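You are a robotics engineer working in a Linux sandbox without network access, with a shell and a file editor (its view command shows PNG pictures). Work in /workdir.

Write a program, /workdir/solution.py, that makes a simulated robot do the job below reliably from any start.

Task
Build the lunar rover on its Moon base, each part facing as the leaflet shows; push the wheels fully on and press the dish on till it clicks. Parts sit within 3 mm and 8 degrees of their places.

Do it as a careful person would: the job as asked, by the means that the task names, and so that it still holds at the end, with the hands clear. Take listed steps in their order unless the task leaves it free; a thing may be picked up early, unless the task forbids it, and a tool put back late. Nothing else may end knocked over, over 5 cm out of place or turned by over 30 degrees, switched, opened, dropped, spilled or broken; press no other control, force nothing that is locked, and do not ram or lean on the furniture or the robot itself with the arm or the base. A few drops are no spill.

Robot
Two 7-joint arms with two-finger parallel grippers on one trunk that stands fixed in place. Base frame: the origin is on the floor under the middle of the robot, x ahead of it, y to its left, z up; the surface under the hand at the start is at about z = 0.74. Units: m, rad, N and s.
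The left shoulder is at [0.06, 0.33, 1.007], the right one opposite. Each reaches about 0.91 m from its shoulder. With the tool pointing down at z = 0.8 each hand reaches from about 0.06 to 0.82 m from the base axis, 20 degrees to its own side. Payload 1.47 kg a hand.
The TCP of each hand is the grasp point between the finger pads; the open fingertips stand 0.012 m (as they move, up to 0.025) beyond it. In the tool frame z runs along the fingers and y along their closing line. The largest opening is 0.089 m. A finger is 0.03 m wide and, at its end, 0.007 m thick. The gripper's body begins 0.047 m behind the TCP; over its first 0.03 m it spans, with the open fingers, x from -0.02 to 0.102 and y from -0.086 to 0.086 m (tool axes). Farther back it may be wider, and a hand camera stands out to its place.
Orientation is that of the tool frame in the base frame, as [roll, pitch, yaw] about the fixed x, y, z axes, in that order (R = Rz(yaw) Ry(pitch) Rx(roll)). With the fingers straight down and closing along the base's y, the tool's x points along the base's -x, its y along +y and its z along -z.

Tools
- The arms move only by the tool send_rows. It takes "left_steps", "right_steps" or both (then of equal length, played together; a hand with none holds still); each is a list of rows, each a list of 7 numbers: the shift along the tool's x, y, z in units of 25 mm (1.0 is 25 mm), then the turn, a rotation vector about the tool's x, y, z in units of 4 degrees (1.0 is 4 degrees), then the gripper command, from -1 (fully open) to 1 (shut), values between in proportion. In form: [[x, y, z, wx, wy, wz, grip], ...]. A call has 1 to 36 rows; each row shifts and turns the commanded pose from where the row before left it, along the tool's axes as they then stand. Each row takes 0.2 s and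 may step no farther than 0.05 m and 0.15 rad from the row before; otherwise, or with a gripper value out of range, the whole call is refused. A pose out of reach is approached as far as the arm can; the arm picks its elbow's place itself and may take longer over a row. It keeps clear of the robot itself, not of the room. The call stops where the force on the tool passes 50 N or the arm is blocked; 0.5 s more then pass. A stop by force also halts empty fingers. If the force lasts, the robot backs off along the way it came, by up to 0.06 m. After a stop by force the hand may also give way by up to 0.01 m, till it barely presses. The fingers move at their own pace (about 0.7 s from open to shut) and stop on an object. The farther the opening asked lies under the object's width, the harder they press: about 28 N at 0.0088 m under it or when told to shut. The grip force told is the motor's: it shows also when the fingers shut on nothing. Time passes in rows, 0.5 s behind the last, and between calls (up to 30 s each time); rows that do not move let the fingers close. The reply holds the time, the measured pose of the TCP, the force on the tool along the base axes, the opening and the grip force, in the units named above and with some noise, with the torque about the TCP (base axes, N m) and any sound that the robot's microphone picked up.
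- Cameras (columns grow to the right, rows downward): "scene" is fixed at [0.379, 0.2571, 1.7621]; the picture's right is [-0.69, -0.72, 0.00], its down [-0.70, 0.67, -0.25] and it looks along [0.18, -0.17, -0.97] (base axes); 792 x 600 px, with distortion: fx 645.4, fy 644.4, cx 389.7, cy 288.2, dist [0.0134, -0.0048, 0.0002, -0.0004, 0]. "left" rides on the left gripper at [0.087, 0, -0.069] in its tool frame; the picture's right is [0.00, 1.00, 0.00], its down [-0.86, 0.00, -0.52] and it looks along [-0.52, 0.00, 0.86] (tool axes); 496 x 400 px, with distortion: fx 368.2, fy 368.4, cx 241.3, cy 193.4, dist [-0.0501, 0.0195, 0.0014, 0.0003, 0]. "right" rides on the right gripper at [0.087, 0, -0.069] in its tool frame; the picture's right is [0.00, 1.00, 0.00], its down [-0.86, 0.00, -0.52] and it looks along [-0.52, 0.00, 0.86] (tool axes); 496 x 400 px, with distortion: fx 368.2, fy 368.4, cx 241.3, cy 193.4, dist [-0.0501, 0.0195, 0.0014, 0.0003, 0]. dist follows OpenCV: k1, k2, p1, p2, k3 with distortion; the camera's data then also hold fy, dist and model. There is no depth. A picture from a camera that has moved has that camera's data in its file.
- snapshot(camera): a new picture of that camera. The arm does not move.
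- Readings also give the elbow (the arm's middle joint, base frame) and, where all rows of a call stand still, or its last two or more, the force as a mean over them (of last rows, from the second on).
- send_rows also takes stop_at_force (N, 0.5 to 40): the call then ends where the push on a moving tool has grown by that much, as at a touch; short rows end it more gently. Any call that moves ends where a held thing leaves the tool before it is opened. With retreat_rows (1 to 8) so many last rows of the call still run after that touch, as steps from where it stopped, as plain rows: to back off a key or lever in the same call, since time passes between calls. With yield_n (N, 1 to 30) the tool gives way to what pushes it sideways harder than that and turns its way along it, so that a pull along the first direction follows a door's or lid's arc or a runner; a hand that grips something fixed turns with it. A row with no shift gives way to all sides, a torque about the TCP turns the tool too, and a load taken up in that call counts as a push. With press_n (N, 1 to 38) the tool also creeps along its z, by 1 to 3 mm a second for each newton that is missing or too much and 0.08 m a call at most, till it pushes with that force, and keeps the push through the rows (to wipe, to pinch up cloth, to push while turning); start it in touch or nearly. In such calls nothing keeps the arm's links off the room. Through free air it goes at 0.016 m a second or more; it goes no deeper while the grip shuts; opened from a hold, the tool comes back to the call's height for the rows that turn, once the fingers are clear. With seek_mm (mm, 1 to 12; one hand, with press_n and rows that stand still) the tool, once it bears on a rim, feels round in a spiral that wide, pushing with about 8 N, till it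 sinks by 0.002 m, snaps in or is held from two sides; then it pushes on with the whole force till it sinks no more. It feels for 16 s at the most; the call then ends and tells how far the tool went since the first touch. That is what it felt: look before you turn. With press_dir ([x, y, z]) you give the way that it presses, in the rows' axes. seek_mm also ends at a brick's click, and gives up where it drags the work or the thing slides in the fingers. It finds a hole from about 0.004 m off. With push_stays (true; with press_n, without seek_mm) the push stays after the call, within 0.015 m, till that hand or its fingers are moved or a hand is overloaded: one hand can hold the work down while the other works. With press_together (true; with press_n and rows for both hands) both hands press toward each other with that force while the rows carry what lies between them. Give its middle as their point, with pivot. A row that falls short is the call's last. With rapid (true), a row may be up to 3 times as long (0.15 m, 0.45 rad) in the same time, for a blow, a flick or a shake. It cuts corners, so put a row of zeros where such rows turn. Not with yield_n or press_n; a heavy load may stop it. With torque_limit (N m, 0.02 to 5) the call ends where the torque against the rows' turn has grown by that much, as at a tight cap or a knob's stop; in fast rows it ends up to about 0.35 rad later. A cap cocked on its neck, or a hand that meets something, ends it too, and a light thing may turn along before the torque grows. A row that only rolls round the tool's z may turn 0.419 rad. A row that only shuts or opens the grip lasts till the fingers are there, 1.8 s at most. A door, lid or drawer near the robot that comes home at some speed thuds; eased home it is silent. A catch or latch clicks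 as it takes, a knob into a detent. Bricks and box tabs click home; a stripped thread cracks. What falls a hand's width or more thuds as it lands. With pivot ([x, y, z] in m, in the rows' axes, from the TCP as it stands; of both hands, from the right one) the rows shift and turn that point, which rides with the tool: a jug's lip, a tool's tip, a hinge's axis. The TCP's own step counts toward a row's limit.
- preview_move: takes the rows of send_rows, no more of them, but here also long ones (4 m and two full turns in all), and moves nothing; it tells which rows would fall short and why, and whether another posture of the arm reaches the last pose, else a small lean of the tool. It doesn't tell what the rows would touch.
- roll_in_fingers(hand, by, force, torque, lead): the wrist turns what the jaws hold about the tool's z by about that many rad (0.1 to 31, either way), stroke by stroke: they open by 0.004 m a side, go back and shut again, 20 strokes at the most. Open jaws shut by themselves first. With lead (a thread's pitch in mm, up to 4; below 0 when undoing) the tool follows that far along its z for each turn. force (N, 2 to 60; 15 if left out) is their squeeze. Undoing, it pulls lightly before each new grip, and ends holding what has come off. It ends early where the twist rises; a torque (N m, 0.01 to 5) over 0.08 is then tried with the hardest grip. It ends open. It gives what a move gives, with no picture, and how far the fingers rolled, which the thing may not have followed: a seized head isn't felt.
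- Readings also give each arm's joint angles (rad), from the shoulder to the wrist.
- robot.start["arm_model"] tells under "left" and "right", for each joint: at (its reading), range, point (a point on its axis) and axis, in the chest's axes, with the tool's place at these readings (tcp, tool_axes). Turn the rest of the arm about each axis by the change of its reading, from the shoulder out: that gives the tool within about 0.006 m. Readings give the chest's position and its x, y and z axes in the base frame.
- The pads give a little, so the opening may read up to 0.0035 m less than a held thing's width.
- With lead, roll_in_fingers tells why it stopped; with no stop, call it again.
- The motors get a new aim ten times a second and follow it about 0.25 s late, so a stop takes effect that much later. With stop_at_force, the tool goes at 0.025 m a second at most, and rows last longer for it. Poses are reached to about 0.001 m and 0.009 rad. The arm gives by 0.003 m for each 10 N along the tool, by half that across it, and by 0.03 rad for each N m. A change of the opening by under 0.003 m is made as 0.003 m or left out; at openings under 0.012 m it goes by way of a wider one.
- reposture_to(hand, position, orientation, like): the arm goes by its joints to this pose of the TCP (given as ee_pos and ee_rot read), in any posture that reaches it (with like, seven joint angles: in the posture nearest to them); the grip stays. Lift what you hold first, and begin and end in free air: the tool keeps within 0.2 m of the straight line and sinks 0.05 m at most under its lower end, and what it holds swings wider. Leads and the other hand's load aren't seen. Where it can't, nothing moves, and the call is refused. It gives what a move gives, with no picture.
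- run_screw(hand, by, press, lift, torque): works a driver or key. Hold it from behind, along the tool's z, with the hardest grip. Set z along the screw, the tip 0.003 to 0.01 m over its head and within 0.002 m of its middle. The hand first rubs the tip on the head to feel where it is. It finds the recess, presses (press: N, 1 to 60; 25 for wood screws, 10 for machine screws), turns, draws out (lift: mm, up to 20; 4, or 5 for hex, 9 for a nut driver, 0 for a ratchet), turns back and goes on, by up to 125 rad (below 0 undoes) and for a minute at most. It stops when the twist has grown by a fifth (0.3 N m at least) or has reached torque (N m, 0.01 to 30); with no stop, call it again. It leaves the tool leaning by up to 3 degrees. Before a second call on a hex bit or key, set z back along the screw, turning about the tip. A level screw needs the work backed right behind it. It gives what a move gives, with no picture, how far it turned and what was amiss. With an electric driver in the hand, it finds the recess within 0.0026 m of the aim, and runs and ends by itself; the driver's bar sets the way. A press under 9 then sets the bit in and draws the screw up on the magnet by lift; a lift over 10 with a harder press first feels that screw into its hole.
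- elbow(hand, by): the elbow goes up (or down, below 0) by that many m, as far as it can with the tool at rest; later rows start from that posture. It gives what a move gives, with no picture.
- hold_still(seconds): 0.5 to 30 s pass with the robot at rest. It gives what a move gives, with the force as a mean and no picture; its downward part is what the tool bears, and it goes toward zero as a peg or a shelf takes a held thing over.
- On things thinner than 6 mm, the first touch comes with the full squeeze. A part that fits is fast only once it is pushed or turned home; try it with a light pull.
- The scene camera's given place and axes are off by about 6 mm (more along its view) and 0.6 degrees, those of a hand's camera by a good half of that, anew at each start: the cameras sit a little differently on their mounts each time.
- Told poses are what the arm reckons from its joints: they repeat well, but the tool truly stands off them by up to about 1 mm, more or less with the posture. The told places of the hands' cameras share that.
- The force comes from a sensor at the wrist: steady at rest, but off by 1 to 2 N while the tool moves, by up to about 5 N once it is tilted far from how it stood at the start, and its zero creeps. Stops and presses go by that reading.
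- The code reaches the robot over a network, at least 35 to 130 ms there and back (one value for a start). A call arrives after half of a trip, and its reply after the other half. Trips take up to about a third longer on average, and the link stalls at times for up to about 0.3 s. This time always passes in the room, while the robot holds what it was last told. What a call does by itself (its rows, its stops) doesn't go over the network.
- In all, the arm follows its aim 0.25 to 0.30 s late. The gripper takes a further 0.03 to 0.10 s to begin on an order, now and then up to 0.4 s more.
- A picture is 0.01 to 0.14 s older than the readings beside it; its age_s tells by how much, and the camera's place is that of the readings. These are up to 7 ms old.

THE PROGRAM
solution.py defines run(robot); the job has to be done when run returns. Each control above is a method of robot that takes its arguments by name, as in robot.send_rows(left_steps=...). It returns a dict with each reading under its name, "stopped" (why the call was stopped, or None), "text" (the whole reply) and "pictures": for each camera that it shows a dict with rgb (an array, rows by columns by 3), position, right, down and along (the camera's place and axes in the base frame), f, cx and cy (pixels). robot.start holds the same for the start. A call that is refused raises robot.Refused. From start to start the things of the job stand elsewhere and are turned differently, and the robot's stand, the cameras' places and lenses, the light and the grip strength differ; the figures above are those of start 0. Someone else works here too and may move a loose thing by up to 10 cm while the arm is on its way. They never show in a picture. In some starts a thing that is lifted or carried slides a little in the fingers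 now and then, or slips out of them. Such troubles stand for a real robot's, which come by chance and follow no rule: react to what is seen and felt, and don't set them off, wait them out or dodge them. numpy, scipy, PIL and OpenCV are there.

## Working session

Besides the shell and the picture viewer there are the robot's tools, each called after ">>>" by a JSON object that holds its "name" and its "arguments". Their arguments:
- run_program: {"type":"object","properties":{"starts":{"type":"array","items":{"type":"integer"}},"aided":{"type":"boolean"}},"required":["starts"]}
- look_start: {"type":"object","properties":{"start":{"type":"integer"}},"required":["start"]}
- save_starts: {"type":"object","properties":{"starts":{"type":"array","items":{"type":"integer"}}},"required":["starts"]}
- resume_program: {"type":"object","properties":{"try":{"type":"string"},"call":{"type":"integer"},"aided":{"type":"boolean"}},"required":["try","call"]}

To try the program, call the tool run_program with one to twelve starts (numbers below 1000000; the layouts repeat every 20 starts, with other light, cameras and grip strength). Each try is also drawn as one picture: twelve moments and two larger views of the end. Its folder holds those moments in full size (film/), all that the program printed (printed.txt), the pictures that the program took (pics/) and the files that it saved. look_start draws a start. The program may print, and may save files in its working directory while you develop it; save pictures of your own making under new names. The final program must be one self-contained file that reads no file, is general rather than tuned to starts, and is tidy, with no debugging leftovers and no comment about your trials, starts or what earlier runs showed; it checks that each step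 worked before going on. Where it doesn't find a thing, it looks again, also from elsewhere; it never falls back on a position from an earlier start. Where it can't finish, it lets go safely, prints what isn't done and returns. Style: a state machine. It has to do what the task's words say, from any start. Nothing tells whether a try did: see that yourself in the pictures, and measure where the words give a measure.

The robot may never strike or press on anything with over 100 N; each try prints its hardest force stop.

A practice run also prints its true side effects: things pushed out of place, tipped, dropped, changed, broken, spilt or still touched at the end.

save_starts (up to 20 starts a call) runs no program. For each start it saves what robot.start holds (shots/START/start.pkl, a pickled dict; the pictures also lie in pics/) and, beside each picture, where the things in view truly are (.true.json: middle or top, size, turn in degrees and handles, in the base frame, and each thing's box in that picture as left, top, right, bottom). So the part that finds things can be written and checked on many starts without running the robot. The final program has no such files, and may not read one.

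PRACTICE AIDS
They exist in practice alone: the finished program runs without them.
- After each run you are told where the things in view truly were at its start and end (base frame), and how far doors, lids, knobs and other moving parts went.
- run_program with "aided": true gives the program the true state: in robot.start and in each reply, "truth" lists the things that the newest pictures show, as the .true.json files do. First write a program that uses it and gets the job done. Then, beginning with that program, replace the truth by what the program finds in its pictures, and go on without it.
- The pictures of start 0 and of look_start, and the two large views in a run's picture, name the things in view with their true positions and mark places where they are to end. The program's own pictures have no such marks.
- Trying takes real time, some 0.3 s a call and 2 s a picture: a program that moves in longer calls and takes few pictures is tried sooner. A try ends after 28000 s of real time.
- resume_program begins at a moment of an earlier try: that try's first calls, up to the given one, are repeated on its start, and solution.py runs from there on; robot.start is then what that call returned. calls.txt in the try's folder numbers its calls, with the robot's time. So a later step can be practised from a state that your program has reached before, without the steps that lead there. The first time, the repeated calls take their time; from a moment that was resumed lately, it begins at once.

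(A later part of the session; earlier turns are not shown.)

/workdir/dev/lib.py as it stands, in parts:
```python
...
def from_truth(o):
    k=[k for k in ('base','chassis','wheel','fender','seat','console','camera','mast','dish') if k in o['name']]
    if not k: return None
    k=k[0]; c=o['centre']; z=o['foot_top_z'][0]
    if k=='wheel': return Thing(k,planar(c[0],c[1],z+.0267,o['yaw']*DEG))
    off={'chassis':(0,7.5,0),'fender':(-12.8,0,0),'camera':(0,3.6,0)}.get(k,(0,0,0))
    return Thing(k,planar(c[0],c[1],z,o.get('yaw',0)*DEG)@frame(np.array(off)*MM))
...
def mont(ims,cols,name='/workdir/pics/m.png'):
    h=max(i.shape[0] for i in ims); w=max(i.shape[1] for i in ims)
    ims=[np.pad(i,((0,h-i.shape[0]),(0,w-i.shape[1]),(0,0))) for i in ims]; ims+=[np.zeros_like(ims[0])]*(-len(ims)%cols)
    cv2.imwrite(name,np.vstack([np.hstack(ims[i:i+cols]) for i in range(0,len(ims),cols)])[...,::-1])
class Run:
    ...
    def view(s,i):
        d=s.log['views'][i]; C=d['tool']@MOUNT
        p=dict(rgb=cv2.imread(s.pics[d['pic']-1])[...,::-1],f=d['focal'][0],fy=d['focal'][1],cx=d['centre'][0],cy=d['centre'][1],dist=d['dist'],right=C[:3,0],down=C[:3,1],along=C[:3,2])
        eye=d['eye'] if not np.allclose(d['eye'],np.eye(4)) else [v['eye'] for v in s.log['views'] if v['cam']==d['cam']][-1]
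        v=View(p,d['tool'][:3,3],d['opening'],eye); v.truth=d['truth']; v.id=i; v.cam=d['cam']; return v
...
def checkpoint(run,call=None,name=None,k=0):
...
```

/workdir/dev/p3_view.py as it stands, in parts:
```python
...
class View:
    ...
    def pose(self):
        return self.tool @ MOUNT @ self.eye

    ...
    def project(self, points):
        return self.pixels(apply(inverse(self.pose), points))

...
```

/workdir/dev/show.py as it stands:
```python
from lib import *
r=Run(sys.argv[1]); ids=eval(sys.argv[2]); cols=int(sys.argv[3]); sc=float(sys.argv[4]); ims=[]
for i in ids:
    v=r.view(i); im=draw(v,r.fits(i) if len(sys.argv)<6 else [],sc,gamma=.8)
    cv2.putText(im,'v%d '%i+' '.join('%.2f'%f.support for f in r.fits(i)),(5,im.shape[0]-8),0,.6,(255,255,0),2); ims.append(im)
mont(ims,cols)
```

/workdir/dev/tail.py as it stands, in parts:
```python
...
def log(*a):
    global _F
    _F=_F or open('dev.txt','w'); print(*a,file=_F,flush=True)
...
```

>>> {"name": "run_program", "arguments": {"starts": [300,301,302,303,304,306,308], "aided": true}}

```text
start 300: the program ran to its end; ended at 933 s after 681 calls; force stops 0; side effects: none; picture: runs/021_start300/film.png
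truly, at the start (base frame, m): moon base middle [0.555, 0.104, 0.756], turned -176.0 degrees; rover chassis middle [0.583, 0.428, 0.77], turned -93.0 degrees; rover wheel middle [0.485, -0.106, 0.77], turned -112.0 degrees; orange fender middle [0.575, -0.103, 0.758], turned -86.0 degrees; rover wheel middle [0.488, -0.156, 0.77], turned -112.0 degrees; orange fender middle [0.603, -0.17, 0.758], turned 80.0 degrees; rover wheel middle [0.492, -0.206, 0.77], turned -112.0 degrees; orange fender middle [0.67, -0.096, 0.758], turned -86.0 degrees; rover wheel middle [0.495, -0.256, 0.77], turned -112.0 degrees; orange fender middle [0.675, -0.169, 0.758], turned -86.0 degrees; blue rover seat middle [0.565, 0.317, 0.767], turned -93.0 degrees; blue rover seat middle [0.63, 0.313, 0.767], turned -93.0 degrees; black console middle [0.505, 0.323, 0.764], turned -93.0 degrees; gold camera middle [0.694, 0.31, 0.763], turned -93.0 degrees; antenna mast middle [0.69, -0.246, 0.777], turned -86.0 degrees; gold dish antenna middle [0.595, -0.25, 0.761], turned -86.0 degrees
truly, at the end (base frame, m): moon base middle [0.555, 0.104, 0.756], turned -176.0 degrees; rover chassis middle [0.555, 0.309, 0.788], turned -123.0 degrees; rover wheel middle [0.485, -0.106, 0.77], turned -112.0 degrees; orange fender middle [0.575, -0.103, 0.758], turned -86.0 degrees; rover wheel middle [0.488, -0.156, 0.77], turned -112.0 degrees; orange fender middle [0.603, -0.17, 0.758], turned 80.0 degrees; rover wheel middle [0.492, -0.206, 0.77], turned -112.0 degrees; orange fender middle [0.67, -0.096, 0.758], turned -86.0 degrees; rover wheel middle [0.495, -0.256, 0.77], turned -112.0 degrees; orange fender middle [0.675, -0.169, 0.758], turned -86.0 degrees; blue rover seat middle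 [0.602, 0.306, 0.767], turned -85.0 degrees; blue rover seat middle [0.64, 0.313, 0.767], turned -82.0 degrees; gold camera middle [0.694, 0.31, 0.763], turned -93.0 degrees; antenna mast middle [0.69, -0.246, 0.777], turned -86.0 degrees; gold dish antenna middle [0.595, -0.25, 0.761], turned -86.0 degrees; teal rover tray middle [0.584, 0.394, 0.745], turned -93.0 degrees
chassis: the way was cut short
chassis: no table felt under it
chassis: not where it was
chassis: not where it was
chassis: not where it was
chassis: not where it was
chassis: no way to bring it
chassis: not where it was
chassis: not where it was
chassis: no way to bring it
chassis: not where it was
Not done: chassis, wheel, wheel, wheel, wheel, fender, fender, fender, fender, seat, seat, console, camera, mast, dish, the dish's click
real 913 s, calls 681, pics 97

start 301: the program ran to its end; ended at 600 s after 449 calls; force stops 0; side effects: none; picture: runs/021_start301/film.png
truly, at the start (base frame, m): moon base middle [0.587, 0.032, 0.756], turned -105.0 degrees; rover chassis middle [0.568, 0.374, 0.77], turned -96.0 degrees; rover wheel middle [0.495, -0.14, 0.77], turned -118.0 degrees; orange fender middle [0.585, -0.143, 0.758], turned -90.0 degrees; rover wheel middle [0.495, -0.19, 0.77], turned -118.0 degrees; orange fender middle [0.585, -0.216, 0.758], turned -90.0 degrees; rover wheel middle [0.495, -0.24, 0.77], turned -118.0 degrees; orange fender middle [0.68, -0.143, 0.758], turned -90.0 degrees; rover wheel middle [0.495, -0.29, 0.77], turned -118.0 degrees; orange fender middle [0.68, -0.216, 0.758], turned -90.0 degrees; blue rover seat middle [0.545, 0.263, 0.767], turned -96.0 degrees; blue rover seat middle [0.609, 0.257, 0.767], turned -96.0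 degrees; black console middle [0.485, 0.272, 0.764], turned -96.0 degrees; gold camera middle [0.674, 0.25, 0.763], turned -96.0 degrees; antenna mast middle [0.69, -0.293, 0.777], turned -90.0 degrees; gold dish antenna middle [0.63, -0.304, 0.761], turned -47.0 degrees
truly, at the end (base frame, m): moon base middle [0.587, 0.032, 0.756], turned -105.0 degrees; rover chassis middle [0.58, 0.035, 0.782], turned -105.0 degrees; rover wheel middle [0.495, -0.14, 0.771], turned -180.0 degrees; orange fender middle [0.526, -0.086, 0.757], turned -177.0 degrees; rover wheel middle [0.495, -0.19, 0.771], turned -180.0 degrees; orange fender middle [0.585, -0.216, 0.758], turned -90.0 degrees; rover wheel middle [0.495, -0.24, 0.771], turned -180.0 degrees; orange fender middle [0.575, 0.011, 0.805], turned 140.0 degrees; rover wheel middle [0.527, 0.164, 0.757], turned 11.0 degrees; orange fender middle [0.68, -0.215, 0.758], turned -90.0 degrees; blue rover seat middle [0.524, 0.192, 0.757], turned 54.0 degrees; blue rover seat middle [0.678, 0.138, 0.757], turned 138.0 degrees; black console middle [0.515, 0.323, 0.752], turned 6.0 degrees; gold camera middle [0.584, 0.193, 0.749], turned 85.0 degrees; antenna mast middle [0.211, 0.044, 0.055], turned -61.0 degrees; gold dish antenna middle [0.501, -0.083, 0.757], turned 71.0 degrees
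real 630 s, calls 449, pics 67

start 302: the program ran to its end; ended at 607 s after 440 calls; force stops 0; side effects: none; picture: runs/021_start302/film.png
truly, at the start (base frame, m): moon base middle [0.503, 0.07, 0.756], turned 13.0 degrees; rover chassis middle [0.512, 0.377, 0.77], turned -88.0 degrees; rover wheel middle [0.445, -0.14, 0.77], turned -106.0 degrees; orange fender middle [0.535, -0.143, 0.758], turned -90.0 degrees; rover wheel middle [0.445, -0.19, 0.77], turned -106.0 degrees; orange fender middle [0.535, -0.216, 0.758], turned -90.0 degrees; rover wheel middle [0.445, -0.24, 0.77], turned -106.0 degrees; orange fender middle [0.63, -0.143, 0.758], turned -90.0 degrees; rover wheel middle [0.445, -0.29, 0.77], turned -106.0 degrees; orange fender middle [0.63, -0.216, 0.758], turned -90.0 degrees; blue rover seat middle [0.504, 0.265, 0.767], turned -88.0 degrees; blue rover seat middle [0.569, 0.268, 0.767], turned -88.0 degrees; black console middle [0.444, 0.265, 0.764], turned -88.0 degrees; gold camera middle [0.633, 0.27, 0.763], turned -88.0 degrees; antenna mast middle [0.64, -0.293, 0.777], turned -90.0 degrees; gold dish antenna middle [0.545, -0.291, 0.761], turned -90.0 degrees
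truly, at the end (base frame, m): moon base middle [0.503, 0.07, 0.756], turned 13.0 degrees; rover chassis middle [0.504, 0.062, 0.782], turned 13.0 degrees; rover wheel middle [0.444, -0.138, 0.771], turned -178.0 degrees; orange fender middle [0.38, -0.103, 0.76], turned 95.0 degrees; rover wheel middle [0.444, -0.193, 0.771], turned 177.0 degrees; orange fender middle [0.535, -0.216, 0.758], turned -90.0 degrees; rover wheel middle [0.445, -0.24, 0.771], turned -180.0 degrees; orange fender middle [0.566, -0.095, 0.752], turned -147.0 degrees; rover wheel middle [0.445, -0.29, 0.771], turned -180.0 degrees; orange fender middle [0.63, -0.216, 0.758], turned -90.0 degrees; blue rover seat middle [0.534, 0.406, 0.761], turned 120.0 degrees; blue rover seat middle [0.536, 0.336, 0.767], turned -84.0 degrees; black console middle [0.451, 0.221, 0.754], turned -89.0 degrees; gold camera middle [0.631, 0.233, 0.754], turned 93.0 degrees; antenna mast middle [0.493, -0.089, 0.749], turned 79.0 degrees; gold dish antenna middle [0.475, -0.158, 0.769], turned -107.0 degrees
wheel: the fingers met something
seat: the grip failed
real 550 s, calls 440, pics 64

start 303: the program ran to its end; ended at 555 s after 411 calls; force stops 0; side effects: none; picture: runs/021_start303/film.png
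truly, at the start (base frame, m): moon base middle [0.481, 0.18, 0.756], turned -96.0 degrees; rover chassis middle [0.429, 0.481, 0.77], turned -96.0 degrees; rover wheel middle [0.345, -0.04, 0.77], turned -106.0 degrees; orange fender middle [0.435, -0.043, 0.758], turned -90.0 degrees; rover wheel middle [0.345, -0.09, 0.77], turned -106.0 degrees; orange fender middle [0.435, -0.116, 0.758], turned -90.0 degrees; rover wheel middle [0.345, -0.14, 0.77], turned -106.0 degrees; orange fender middle [0.53, -0.043, 0.758], turned -90.0 degrees; rover wheel middle [0.345, -0.19, 0.77], turned -106.0 degrees; orange fender middle [0.53, -0.116, 0.758], turned -90.0 degrees; blue rover seat middle [0.405, 0.371, 0.767], turned -96.0 degrees; blue rover seat middle [0.47, 0.364, 0.767], turned -96.0 degrees; black console middle [0.346, 0.38, 0.764], turned -96.0 degrees; gold camera middle [0.534, 0.358, 0.763], turned -96.0 degrees; antenna mast middle [0.54, -0.193, 0.777], turned -90.0 degrees; gold dish antenna middle [0.445, -0.191, 0.761], turned -90.0 degrees
truly, at the end (base frame, m): moon base middle [0.481, 0.18, 0.756], turned -96.0 degrees; rover chassis middle [0.474, 0.181, 0.782], turned -96.0 degrees; rover wheel middle [0.345, -0.04, 0.77], turned -93.0 degrees; orange fender middle [0.435, -0.043, 0.758], turned -90.0 degrees; rover wheel middle [0.378, -0.105, 0.756], turned -179.0 degrees; orange fender middle [0.436, -0.116, 0.758], turned -89.0 degrees; rover wheel middle [0.345, -0.142, 0.771], turned 31.0 degrees; orange fender middle [0.562, -0.028, 0.763], turned -151.0 degrees; rover wheel middle [0.345, -0.19, 0.771], turned 0.0 degrees; orange fender middle [0.53, -0.116, 0.758], turned -90.0 degrees; blue rover seat middle [0.413, 0.402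, 0.767], turned -112.0 degrees; blue rover seat middle [0.532, 0.264, 0.773], turned 149.0 degrees; black console middle [0.397, 0.352, 0.762], turned 84.0 degrees; gold camera middle [0.382, 0.184, 0.809], turned -99.0 degrees; antenna mast middle [0.456, 0.111, 0.765], turned -100.0 degrees; gold dish antenna middle [0.433, -0.112, 0.79], turned -107.0 degrees
fender: not where it was
real 489 s, calls 411, pics 63

start 304: the program ran to its end; ended at 716 s after 525 calls; force stops 0; side effects: none; picture: runs/021_start304/film.png
truly, at the start (base frame, m): moon base middle [0.595, 0.064, 0.756], turned -102.0 degrees; rover chassis middle [0.571, 0.376, 0.77], turned -90.0 degrees; rover wheel middle [0.495, -0.14, 0.77], turned -106.0 degrees; orange fender middle [0.585, -0.143, 0.758], turned -90.0 degrees; rover wheel middle [0.495, -0.19, 0.77], turned -106.0 degrees; orange fender middle [0.585, -0.216, 0.758], turned -90.0 degrees; rover wheel middle [0.495, -0.24, 0.77], turned -106.0 degrees; orange fender middle [0.68, -0.143, 0.758], turned -90.0 degrees; rover wheel middle [0.495, -0.29, 0.77], turned -106.0 degrees; orange fender middle [0.68, -0.216, 0.758], turned -90.0 degrees; blue rover seat middle [0.558, 0.264, 0.767], turned -90.0 degrees; blue rover seat middle [0.623, 0.264, 0.767], turned -90.0 degrees; black console middle [0.498, 0.268, 0.764], turned -90.0 degrees; gold camera middle [0.687, 0.264, 0.763], turned -90.0 degrees; antenna mast middle [0.69, -0.293, 0.777], turned -90.0 degrees; gold dish antenna middle [0.595, -0.291, 0.761], turned -90.0 degrees
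truly, at the end (base frame, m): moon base middle [0.595, 0.064, 0.756], turned -102.0 degrees; rover chassis middle [0.588, 0.066, 0.782], turned -102.0 degrees; rover wheel middle [0.513, 0.246, 0.758], turned -85.0 degrees; orange fender middle [0.582, 0.172, 0.761], turned 51.0 degrees; rover wheel middle [0.495, -0.19, 0.771], turned -180.0 degrees; orange fender middle [0.585, -0.216, 0.758], turned -90.0 degrees; rover wheel middle [0.495, -0.24, 0.771], turned -180.0 degrees; orange fender middle [0.557, 0.074, 0.811], turned 128.0 degrees; rover wheel middle [0.495, -0.29, 0.771], turned -180.0 degrees; orange fender middle [0.68, -0.215, 0.758], turned -90.0 degrees; blue rover seat middle [0.699, 0.185, 0.757], turned -76.0 degrees; blue rover seat middle [0.628, 0.184, 0.76], turned -120.0 degrees; black console middle [0.535, 0.19, 0.748], turned 8.0 degrees; gold camera middle [0.671, 0.25, 0.763], turned -94.0 degrees; antenna mast middle [0.524, -0.069, 0.749], turned 136.0 degrees; gold dish antenna middle [0.399, 0.155, 0.757], turned 81.0 degrees
chassis: not where it was
real 650 s, calls 525, pics 77

start 306: the program crashed; ended at 474 s after 310 calls; force stops 0; side effects: rv console on the floor; picture: runs/021_start306/film.png
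truly, at the start (base frame, m): moon base middle [0.482, -0.015, 0.756], turned 105.0 degrees; rover chassis middle [0.475, 0.283, 0.77], turned -91.0 degrees; rover wheel middle [0.394, -0.257, 0.77], turned -97.0 degrees; orange fender middle [0.484, -0.256, 0.758], turned -88.0 degrees; rover wheel middle [0.396, -0.307, 0.77], turned -97.0 degrees; orange fender middle [0.487, -0.329, 0.758], turned -88.0 degrees; rover wheel middle [0.398, -0.357, 0.77], turned -97.0 degrees; orange fender middle [0.579, -0.252, 0.758], turned -88.0 degrees; rover wheel middle [0.4, -0.407, 0.77], turned -97.0 degrees; orange fender middle [0.569, -0.326, 0.759], turned -38.0 degrees; blue rover seat middle [0.46, 0.172, 0.767], turned -91.0 degrees; blue rover seat middle [0.525, 0.17, 0.767], turned -91.0 degrees; black console middle [0.4, 0.176, 0.764], turned -91.0 degrees; gold camera middle [0.589, 0.168, 0.763], turned -91.0 degrees; antenna mast middle [0.595, -0.402, 0.777], turned -88.0 degrees; gold dish antenna middle [0.5, -0.404, 0.761], turned -88.0 degrees
truly, at the end (base frame, m): moon base middle [0.482, -0.015, 0.756], turned 105.0 degrees; rover chassis middle [0.489, -0.014, 0.782], turned 105.0 degrees; rover wheel middle [0.392, -0.256, 0.771], turned -177.0 degrees; orange fender middle [0.481, -0.255, 0.758], turned -90.0 degrees; rover wheel middle [0.394, -0.306, 0.771], turned -177.0 degrees; orange fender middle [0.485, -0.328, 0.758], turned -88.0 degrees; rover wheel middle [0.397, -0.356, 0.771], turned -177.0 degrees; orange fender middle [0.577, -0.251, 0.758], turned -86.0 degrees; orange fender middle [0.535, -0.249, 0.758], turned 94.0 degrees; blue rover seat middle [0.533, 0.106, 0.757], turned -67.0 degrees; blue rover seat middle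 [0.526, 0.17, 0.767], turned -88.0 degrees; black console middle [0.184, -0.386, 0.008], turned 140.0 degrees; gold camera middle [0.697, 0.206, 0.757], turned 174.0 degrees; antenna mast middle [0.589, -0.144, 0.749], turned -40.0 degrees; gold dish antenna middle [0.54, -0.111, 0.758], turned -12.0 degrees; cream rover tray middle [0.49, -0.327, 0.755], turned -87.0 degrees
chassis: not seen in the fingers
chassis: no table felt under it
real 451 s, calls 310, pics 39
Traceback (most recent call last):
  File "solution.py", line 2095, in run
    if HOOK: state=HOOK(b,state)
                   ~~~~^^^^^^^^^
  File "solution.py", line 2161, in HOOK
    arm.send(P[:k]); arm.set_grip(OPEN); arm.send(P[k:k+3]); log('dropped',kind,'at',(P[k]@b.held)[:3,3].round(3)); b.held=None; dropped.append(kind)
                                         ~~~~~~~~^^^^^^^^^^
  File "solution.py", line 2049, in send
    ok=_send(s,poses,**o)
  File "solution.py", line 1081, in send
    if not self.arrive(self.robot.send_rows(**{f"{self.name}_steps": rows}, **options), chain[-1]):
                       ~~~~~~~~~~~~~~~~~~~~^^^^^^^^^^^^^^^^^^^^^^^^^^^^^^^^^^^^^^^^^^^
  File "solution.py", line 2015, in g
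    try: r=f(**a)
           ~^^^^^
Refused: row 1 steps farther than a row can; nothing moved

start 308: the program ran to its end; ended at 604 s after 455 calls; force stops 0; side effects: none; picture: runs/021_start308/film.png
truly, at the start (base frame, m): moon base middle [0.553, 0.075, 0.756], turned 113.0 degrees; rover chassis middle [0.573, 0.396, 0.77], turned -109.0 degrees; rover wheel middle [0.495, -0.14, 0.77], turned -112.0 degrees; orange fender middle [0.585, -0.143, 0.758], turned -90.0 degrees; rover wheel middle [0.495, -0.19, 0.77], turned -112.0 degrees; orange fender middle [0.585, -0.216, 0.758], turned -90.0 degrees; rover wheel middle [0.495, -0.24, 0.77], turned -112.0 degrees; orange fender middle [0.68, -0.143, 0.758], turned -90.0 degrees; rover wheel middle [0.495, -0.29, 0.77], turned -112.0 degrees; orange fender middle [0.68, -0.216, 0.758], turned -90.0 degrees; blue rover seat middle [0.55, 0.265, 0.767], turned -95.0 degrees; blue rover seat middle [0.615, 0.259, 0.767], turned -95.0 degrees; black console middle [0.491, 0.273, 0.764], turned -95.0 degrees; gold camera middle [0.679, 0.253, 0.763], turned -95.0 degrees; antenna mast middle [0.69, -0.293, 0.777], turned -90.0 degrees; gold dish antenna middle [0.621, -0.286, 0.761], turned -153.0 degrees
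truly, at the end (base frame, m): moon base middle [0.553, 0.075, 0.756], turned 113.0 degrees; rover chassis middle [0.559, 0.077, 0.782], turned 113.0 degrees; rover wheel middle [0.643, -0.002, 0.772], turned 118.0 degrees; orange fender middle [0.585, -0.143, 0.758], turned -90.0 degrees; rover wheel middle [0.495, -0.19, 0.771], turned -180.0 degrees; orange fender middle [0.585, -0.216, 0.758], turned -90.0 degrees; rover wheel middle [0.495, -0.24, 0.771], turned -180.0 degrees; orange fender middle [0.638, -0.032, 0.754], turned 25.0 degrees; rover wheel middle [0.495, -0.29, 0.771], turned -180.0 degrees; orange fender middle [0.682, -0.014, 0.754], turned -10.0 degrees; blue rover seat middle [0.463, 0.164, 0.757], turned 170.0 degrees; blue rover seat middle [0.674, 0.326, 0.767], turned -94.0 degrees; black console middle [0.523, 0.18, 0.756], turned 45.0 degrees; gold camera middle [0.664, 0.21, 0.759], turned -162.0 degrees; antenna mast middle [0.78, -0.065, 0.749], turned 159.0 degrees; gold dish antenna middle [0.587, -0.084, 0.757], turned 52.0 degrees
seat: not where it was
real 546 s, calls 455, pics 67
```

```bash
cd /workdir/runs; head -40 021_start300/dev.txt | cut -c1-220; echo; head -50 021_start306/dev.txt | cut -c1-220; grep -h "dropped" 021_*/dev.txt | wc -l; grep -h "^{" 021_start301/dev.txt | head -3
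```

```text
survey
choose
approach
   v8 closer chassis score 0.69 moved [ 0.5  0.  -0.4] [-0.1 -0.1  0. ]
grasp
   v9 grasp sup 0.67 moved [0.2 0.1 0.1] [ 0.1 -0.1  0. ]
carry
   #61 t86.0 repost l [0.5744, 0.319, 0.8437] err [ 10.2 108.7   1.4] [ 0.01  0.3   0.01  2.03  0.    0.81 -0.53] like [ 0.23  0.32  0.    2.01  0.    0.81 -0.82] stopped (left hand): the held thing left the tool; the co
!! SETBACK the way was cut short
put_aside
set_down
   #67 t96 l 1  [0.5846, 0.4277, 0.7755] F [0.1, 0.1, 0.1] o 0.0  
   #68 t97 l 1  [0.5845, 0.428, 0.7745] F [0.0, 0.3, 0.1] o 0.0  
   #69 t98 l 1  [0.5847, 0.4279, 0.7733] F [0.1, 0.0, -0.2] o 0.0  
   #70 t98 l 1  [0.5849, 0.428, 0.7731] F [0.0, 0.3, 0.3] o 0.0  
   #71 t99 l 1  [0.5848, 0.4275, 0.7724] F [0.0, 0.1, 0.2] o 0.0  
   #72 t100 l 1  [0.5846, 0.4276, 0.7713] F [0.1, -0.1, 0.0] o 0.0  
   #73 t101 l 1  [0.5847, 0.4276, 0.7702] F [0.1, 0.2, 0.2] o 0.0  
   #74 t101 l 1  [0.5847, 0.4276, 0.7703] F [0.1, 0.0, 0.0] o 0.0  
   #75 t102 l 1  [0.5848, 0.4279, 0.7694] F [0.1, 0.0, -0.1] o 0.0  
!! SETBACK no table felt under it
put_aside
survey
choose
approach
   v18 closer chassis score 0.17 moved [-0.4 -0.7 -0. ] [-0.   0.1 -0.5]
!! SETBACK not where it was
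survey
choose
approach
   v27 closer chassis score 0.16 moved [-0.6 -0.2  0. ] [ 0.   0.  -0.2]
!! SETBACK not where it was
survey
choose
approach
   v36 closer chassis score 0.16 moved [ 7.7 -9.8  0.7] [-0.9  0.5  0.4]
!! SETBACK not where it was
survey
choose
approach

survey
choose
approach
   v8 closer chassis score 0.70 moved [ 0.   0.9 -0.2] [ 0.2 -0.  -0.1]
grasp
   v9 grasp sup 0.64 moved [ 0.1 -0.  -0.1] [-0.1  0.   0.1]
carry
align
   v10 measure_held sup 0.22 moved [-0.2  0.1 -0.5] [ 0.2  0.3 -0.1]
   v10 measure_held sup 0.22 moved [-0.2  0.1 -0.5] [ 0.2  0.3 -0.1]
   v10 measure_held sup 0.22 moved [-0.2  0.1 -0.5] [ 0.2  0.3 -0.1]
!! SETBACK not seen in the fingers
put_aside
set_down
   #82 t134 l 24 {'stop_at_force': 2} [0.478, 0.2834, 0.7823] F [0.4, 0.0, 0.0] o 0.0848 stopped in row 22 (left hand): force 
!! SETBACK no table felt under it
put_aside
set_down
   #88 t146 l 24 {'stop_at_force': 2} [0.3797, 0.4786, 0.7784] F [0.1, 0.2, 0.3] o 0.0848 stopped in row 23 (left hand): force 
survey
choose
approach
   v20 closer chassis score 0.72 moved [ 0.3  2.4 -0.4] [ 0.1 -0.   0. ]
grasp
   v21 grasp sup 0.62 moved [ 0. -0. -0.] [0.  0.  0.1]
carry
align
   v22 measure_held sup 0.63 moved [ 0.  -0.   0.2] [0.  0.1 0. ]
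   v22 measure_held sup 0.63 moved [ 0.  -0.   0.2] [0.  0.1 0. ]
   v22 measure_held sup 0.63 moved [ 0.  -0.   0.2] [0.  0.1 0. ]
   v23 measure_host sup 0.52 moved [-2.4 -1.5 -0.2] [-0.1 -0.   0.1]
   v23 measure_host sup 0.42 moved [-0.8 -1.7 -0.1] [-0.1 -0.1 -0.1]
   v24 measure_held sup 0.63 moved [ 0.  -0.   0.2] [-0.1  0.1 -0. ]
   v24 measure_held sup 0.63 moved [ 0.  -0.   0.2] [-0.1  0.1 -0. ]
   v24 measure_held sup 0.63 moved [ 0.  -0.   0.2] [-0.1  0.1 -0. ]
   v25 measure_host sup 0.51 moved [-2.6 -1.6 -0.1] [-0.1 -0.   0.1]
   v25 measure_host sup 0.45 moved [-2.4 -1.4 -0. ] [-0.  -0.1  0.1]
insert
   #186 t298 l 20 {'stop_at_force': 2.5} [0.4862, -0.0129, 0.7995] F [0.8, 0.0, 0.1] o 0.0848 stopped in row 11 (left hand): force 
   #187 t299 l 1  [0.4862, -0.0129, 0.7994] F [0.9, 0.0, -0.1] o 0.0848  
   #188 t300 l 1  [0.4867, -0.0132, 0.7991] F [1.6, -0.1, 1.3] o 0.0848  
   #189 t301 l 1  [0.4868, -0.0133, 0.7969] F [3.1, -1.1, -0.5] o 0.0848  
   #190 t302 l 1  [0.487, -0.0132, 0.7952] F [2.0, -0.6, -0.4] o 0.0848  
   #191 t303 l 1  [0.4867, -0.0134, 0.7935] F [1.6, -0.1, -1.1] o 0.0848  
   #192 t304 l 1  [0.4872, -0.0138, 0.7912] F [0.8, 0.7, -1.3] o 0.0848  
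   #193 t305 l 1  [0.487, -0.0141, 0.7893] F [0.6, 0.6, -1.1] o 0.0848  
   #194 t306 l 1  [0.487, -0.0141, 0.7888] F [0.5, 0.7, -1.0] o 0.0848  
   #195 t306 l 1  [0.4872, -0.0139, 0.788] F [0.7, 0.4, -1.0] o 0.0848  
   #196 t307 l 1  [0.4872, -0.0139, 0.787] F [0.9, 0.4, -1.1] o 0.0848  
   #197 t308 l 1  [0.4872, -0.0139, 0.7867] F [0.8, 0.4, -1.3] o 0.0848  
45
{'name': 'orange fender', 'centre': [0.526, -0.086, 0.757], 'size': [0.04, 0.056, 0.028], 'yaw': -177.0, 'tilt': 9, 'foot_top_z': [0.74, 0.774]}
{'name': 'gold dish antenna', 'centre': [0.501, -0.083, 0.757], 'size': [0.051, 0.054, 0.034], 'yaw': 71.0, 'tilt': 164, 'foot_top_z': [0.732, 0.783]}
{'name': 'orange fender', 'centre': [0.575, 0.011, 0.805], 'size': [0.04, 0.056, 0.028], 'yaw': 140.0, 'tilt': 29, 'foot_top_z': [0.78, 0.829]}
```

View /workdir/runs/021_start300/film.png

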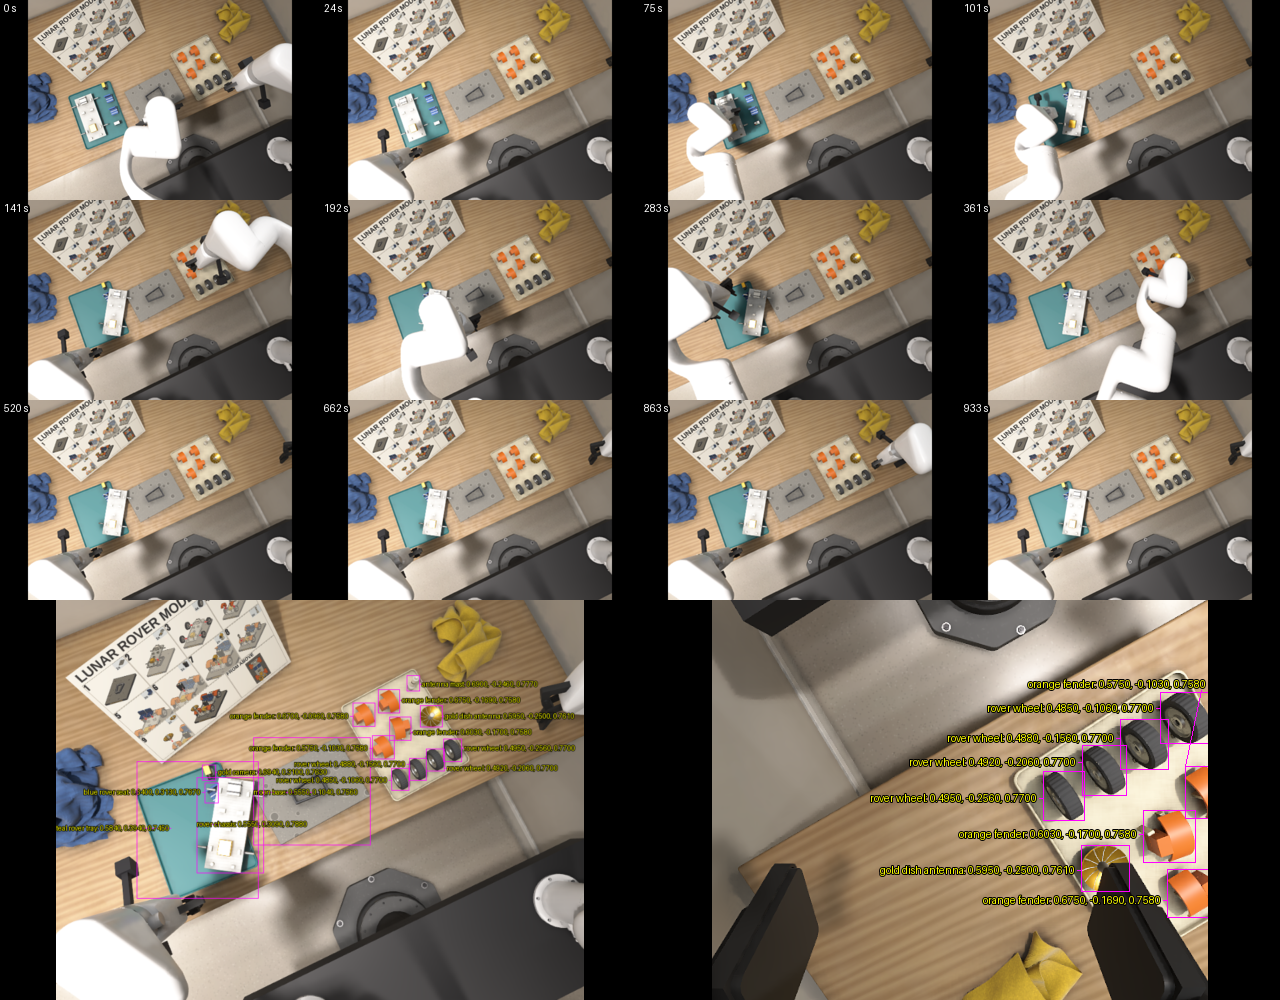

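```bash
cd /workdir/dev; python3 show.py 021_start306 "[9,10,22]" 3 1; tail -3 ../runs/021_start300/calls.txt; grep -n "left the tool" ../runs/*/calls.txt | cut -c1-300
```

```text
679 932.4 s send_rows
680 933.4 s hold_still
681 933.5 s snapshot
```

View /workdir/pics/m.png

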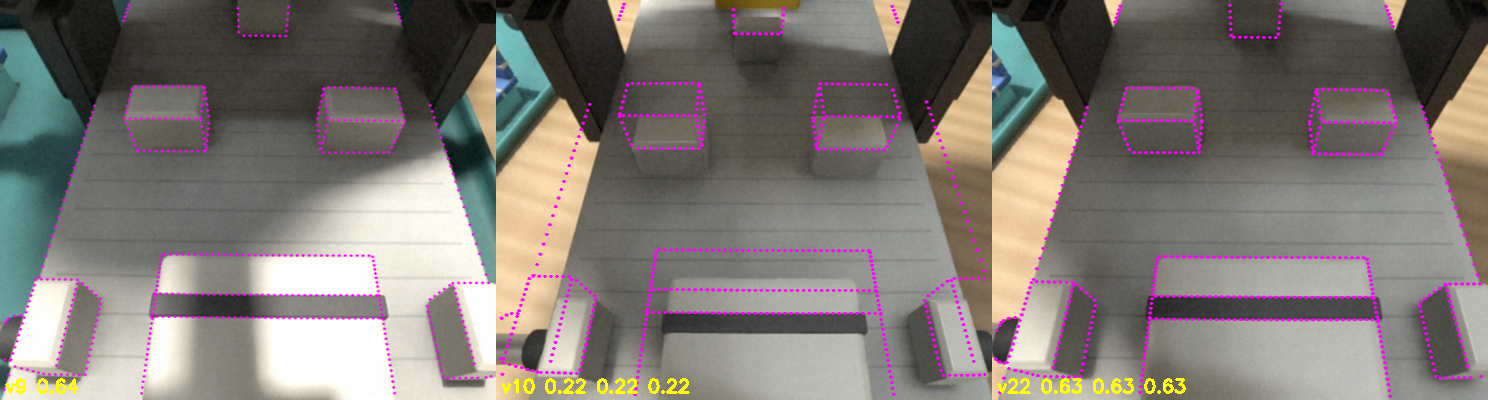

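```bash
cd /workdir/dev
cat > t_drop0.py <<'E'
from lib import *
ims=[]
for n in ('301','302','303','304','308'):
    r=Run('021_start'+n); b=checkpoint(r,name='choose')
    for o,ids in r.log['close']:
        k=from_truth(o).kind; c=np.array(o['centre'])
        d=min([(np.linalg.norm((t.middle-c)[:2])*1e3,np.degrees(np.arccos(np.clip(t.pose[2,2],-1,1)))) for t in b.loose if t.kind==k],default=(999,0))
        print(n,k,c,o.get('tilt'),len(ids),'found %.0f tilt %.0f'%d, '<<<<' if d[0]>15 else '')
        if not ids: continue
        v=r.view(ids[0]); u=v.project(c).astype(int); im=np.pad(np.clip(v.rgb,0,255).astype(np.uint8),((80,80),(80,80),(0,0)))[u[1]+15:u[1]+145,u[0]+15:u[0]+145]
        im=np.ascontiguousarray(im[::-1,::-1]); cv2.putText(im,'%s %s'%(n[1:],o.get('tilt')),(2,12),0,.45,(255,0,255),1); ims.append(im)
mont(ims,10)
E
python3 t_drop0.py
```

```text
301 fender [ 0.526 -0.086  0.757] 9 3 found 1 tilt 0 
301 dish [ 0.501 -0.083  0.757] 164 3 found 2 tilt 180 
301 fender [0.575 0.011 0.805] 29 3 found 1 tilt 23 
301 seat [0.678 0.138 0.757] 90 3 found 4 tilt 89 
301 wheel [0.527 0.164 0.757] 162 3 found 167 tilt 0 <<<<
301 seat [0.524 0.192 0.757] 90 3 found 2 tilt 90 
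301 camera [0.584 0.193 0.749] 92 3 found 2 tilt 93 
301 console [0.515 0.323 0.752] 90 3 found 1 tilt 90 
302 dish [ 0.475 -0.158  0.769] 115 3 found 304 tilt 0 <<<<
302 fender [ 0.38  -0.103  0.76 ] 90 3 found 3 tilt 90 
302 fender [ 0.566 -0.095  0.752] 15 3 found 6 tilt 0 
302 mast [ 0.493 -0.089  0.749] 92 3 found 2 tilt 92 
302 console [0.451 0.221 0.754] 89 3 found 187 tilt 0 <<<<
302 camera [0.631 0.233 0.754] 108 3 found 0 tilt 93 
302 seat [0.536 0.336 0.767] 0 3 found 0 tilt 0 
302 seat [0.534 0.406 0.761] 90 3 found 70 tilt 0 <<<<
303 dish [ 0.433 -0.112  0.79 ] 0 3 found 5 tilt 0 
303 wheel [ 0.378 -0.105  0.756] 174 3 found 50 tilt 0 <<<<
303 fender [ 0.562 -0.028  0.763] 165 3 found 3 tilt 23 
303 mast [0.456 0.111 0.765] 92 3 found 230 tilt 0 <<<<
303 camera [0.382 0.184 0.809] 0 3 found 1 tilt 180 
303 seat [0.532 0.264 0.773] 90 3 found 183 tilt 0 <<<<
303 console [0.397 0.352 0.762] 100 3 found 238 tilt 0 <<<<
303 seat [0.413 0.402 0.767] 0 3 found 1 tilt 0 
304 mast [ 0.524 -0.069  0.749] 92 3 found 1 tilt 92 
304 fender [0.557 0.074 0.811] 34 3 found 5 tilt 23 
304 dish [0.399 0.155 0.757] 0 3 found 2 tilt 0 
304 fender [0.582 0.172 0.761] 90 3 found 3 tilt 90 
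304 seat [0.628 0.184 0.76 ] 72 3 found 3 tilt 74 
304 seat [0.699 0.185 0.757] 90 3 found 73 tilt 74 <<<<
304 console [0.535 0.19  0.748] 90 3 found 2 tilt 90 
304 wheel [0.513 0.246 0.758] 11 3 found 3 tilt 90 
304 camera [0.671 0.25  0.763] 0 3 found 2 tilt 0 
308 dish [ 0.587 -0.084  0.757] 150 3 found 4 tilt 151 
308 mast [ 0.78  -0.065  0.749] 92 3 found 5 tilt 92 
308 fender [ 0.638 -0.032  0.754] 180 3 found 3 tilt 180 
308 fender [ 0.682 -0.014  0.754] 180 3 found 3 tilt 180 
308 wheel [ 0.643 -0.002  0.772] 17 3 found 215 tilt 0 <<<<
308 seat [0.463 0.164 0.757] 90 3 found 264 tilt 0 <<<<
308 console [0.523 0.18  0.756] 114 3 found 78 tilt 0 <<<<
308 camera [0.664 0.21  0.759] 0 3 found 4 tilt 0 
308 seat [0.674 0.326 0.767] 0 3 found 2 tilt 0 
```

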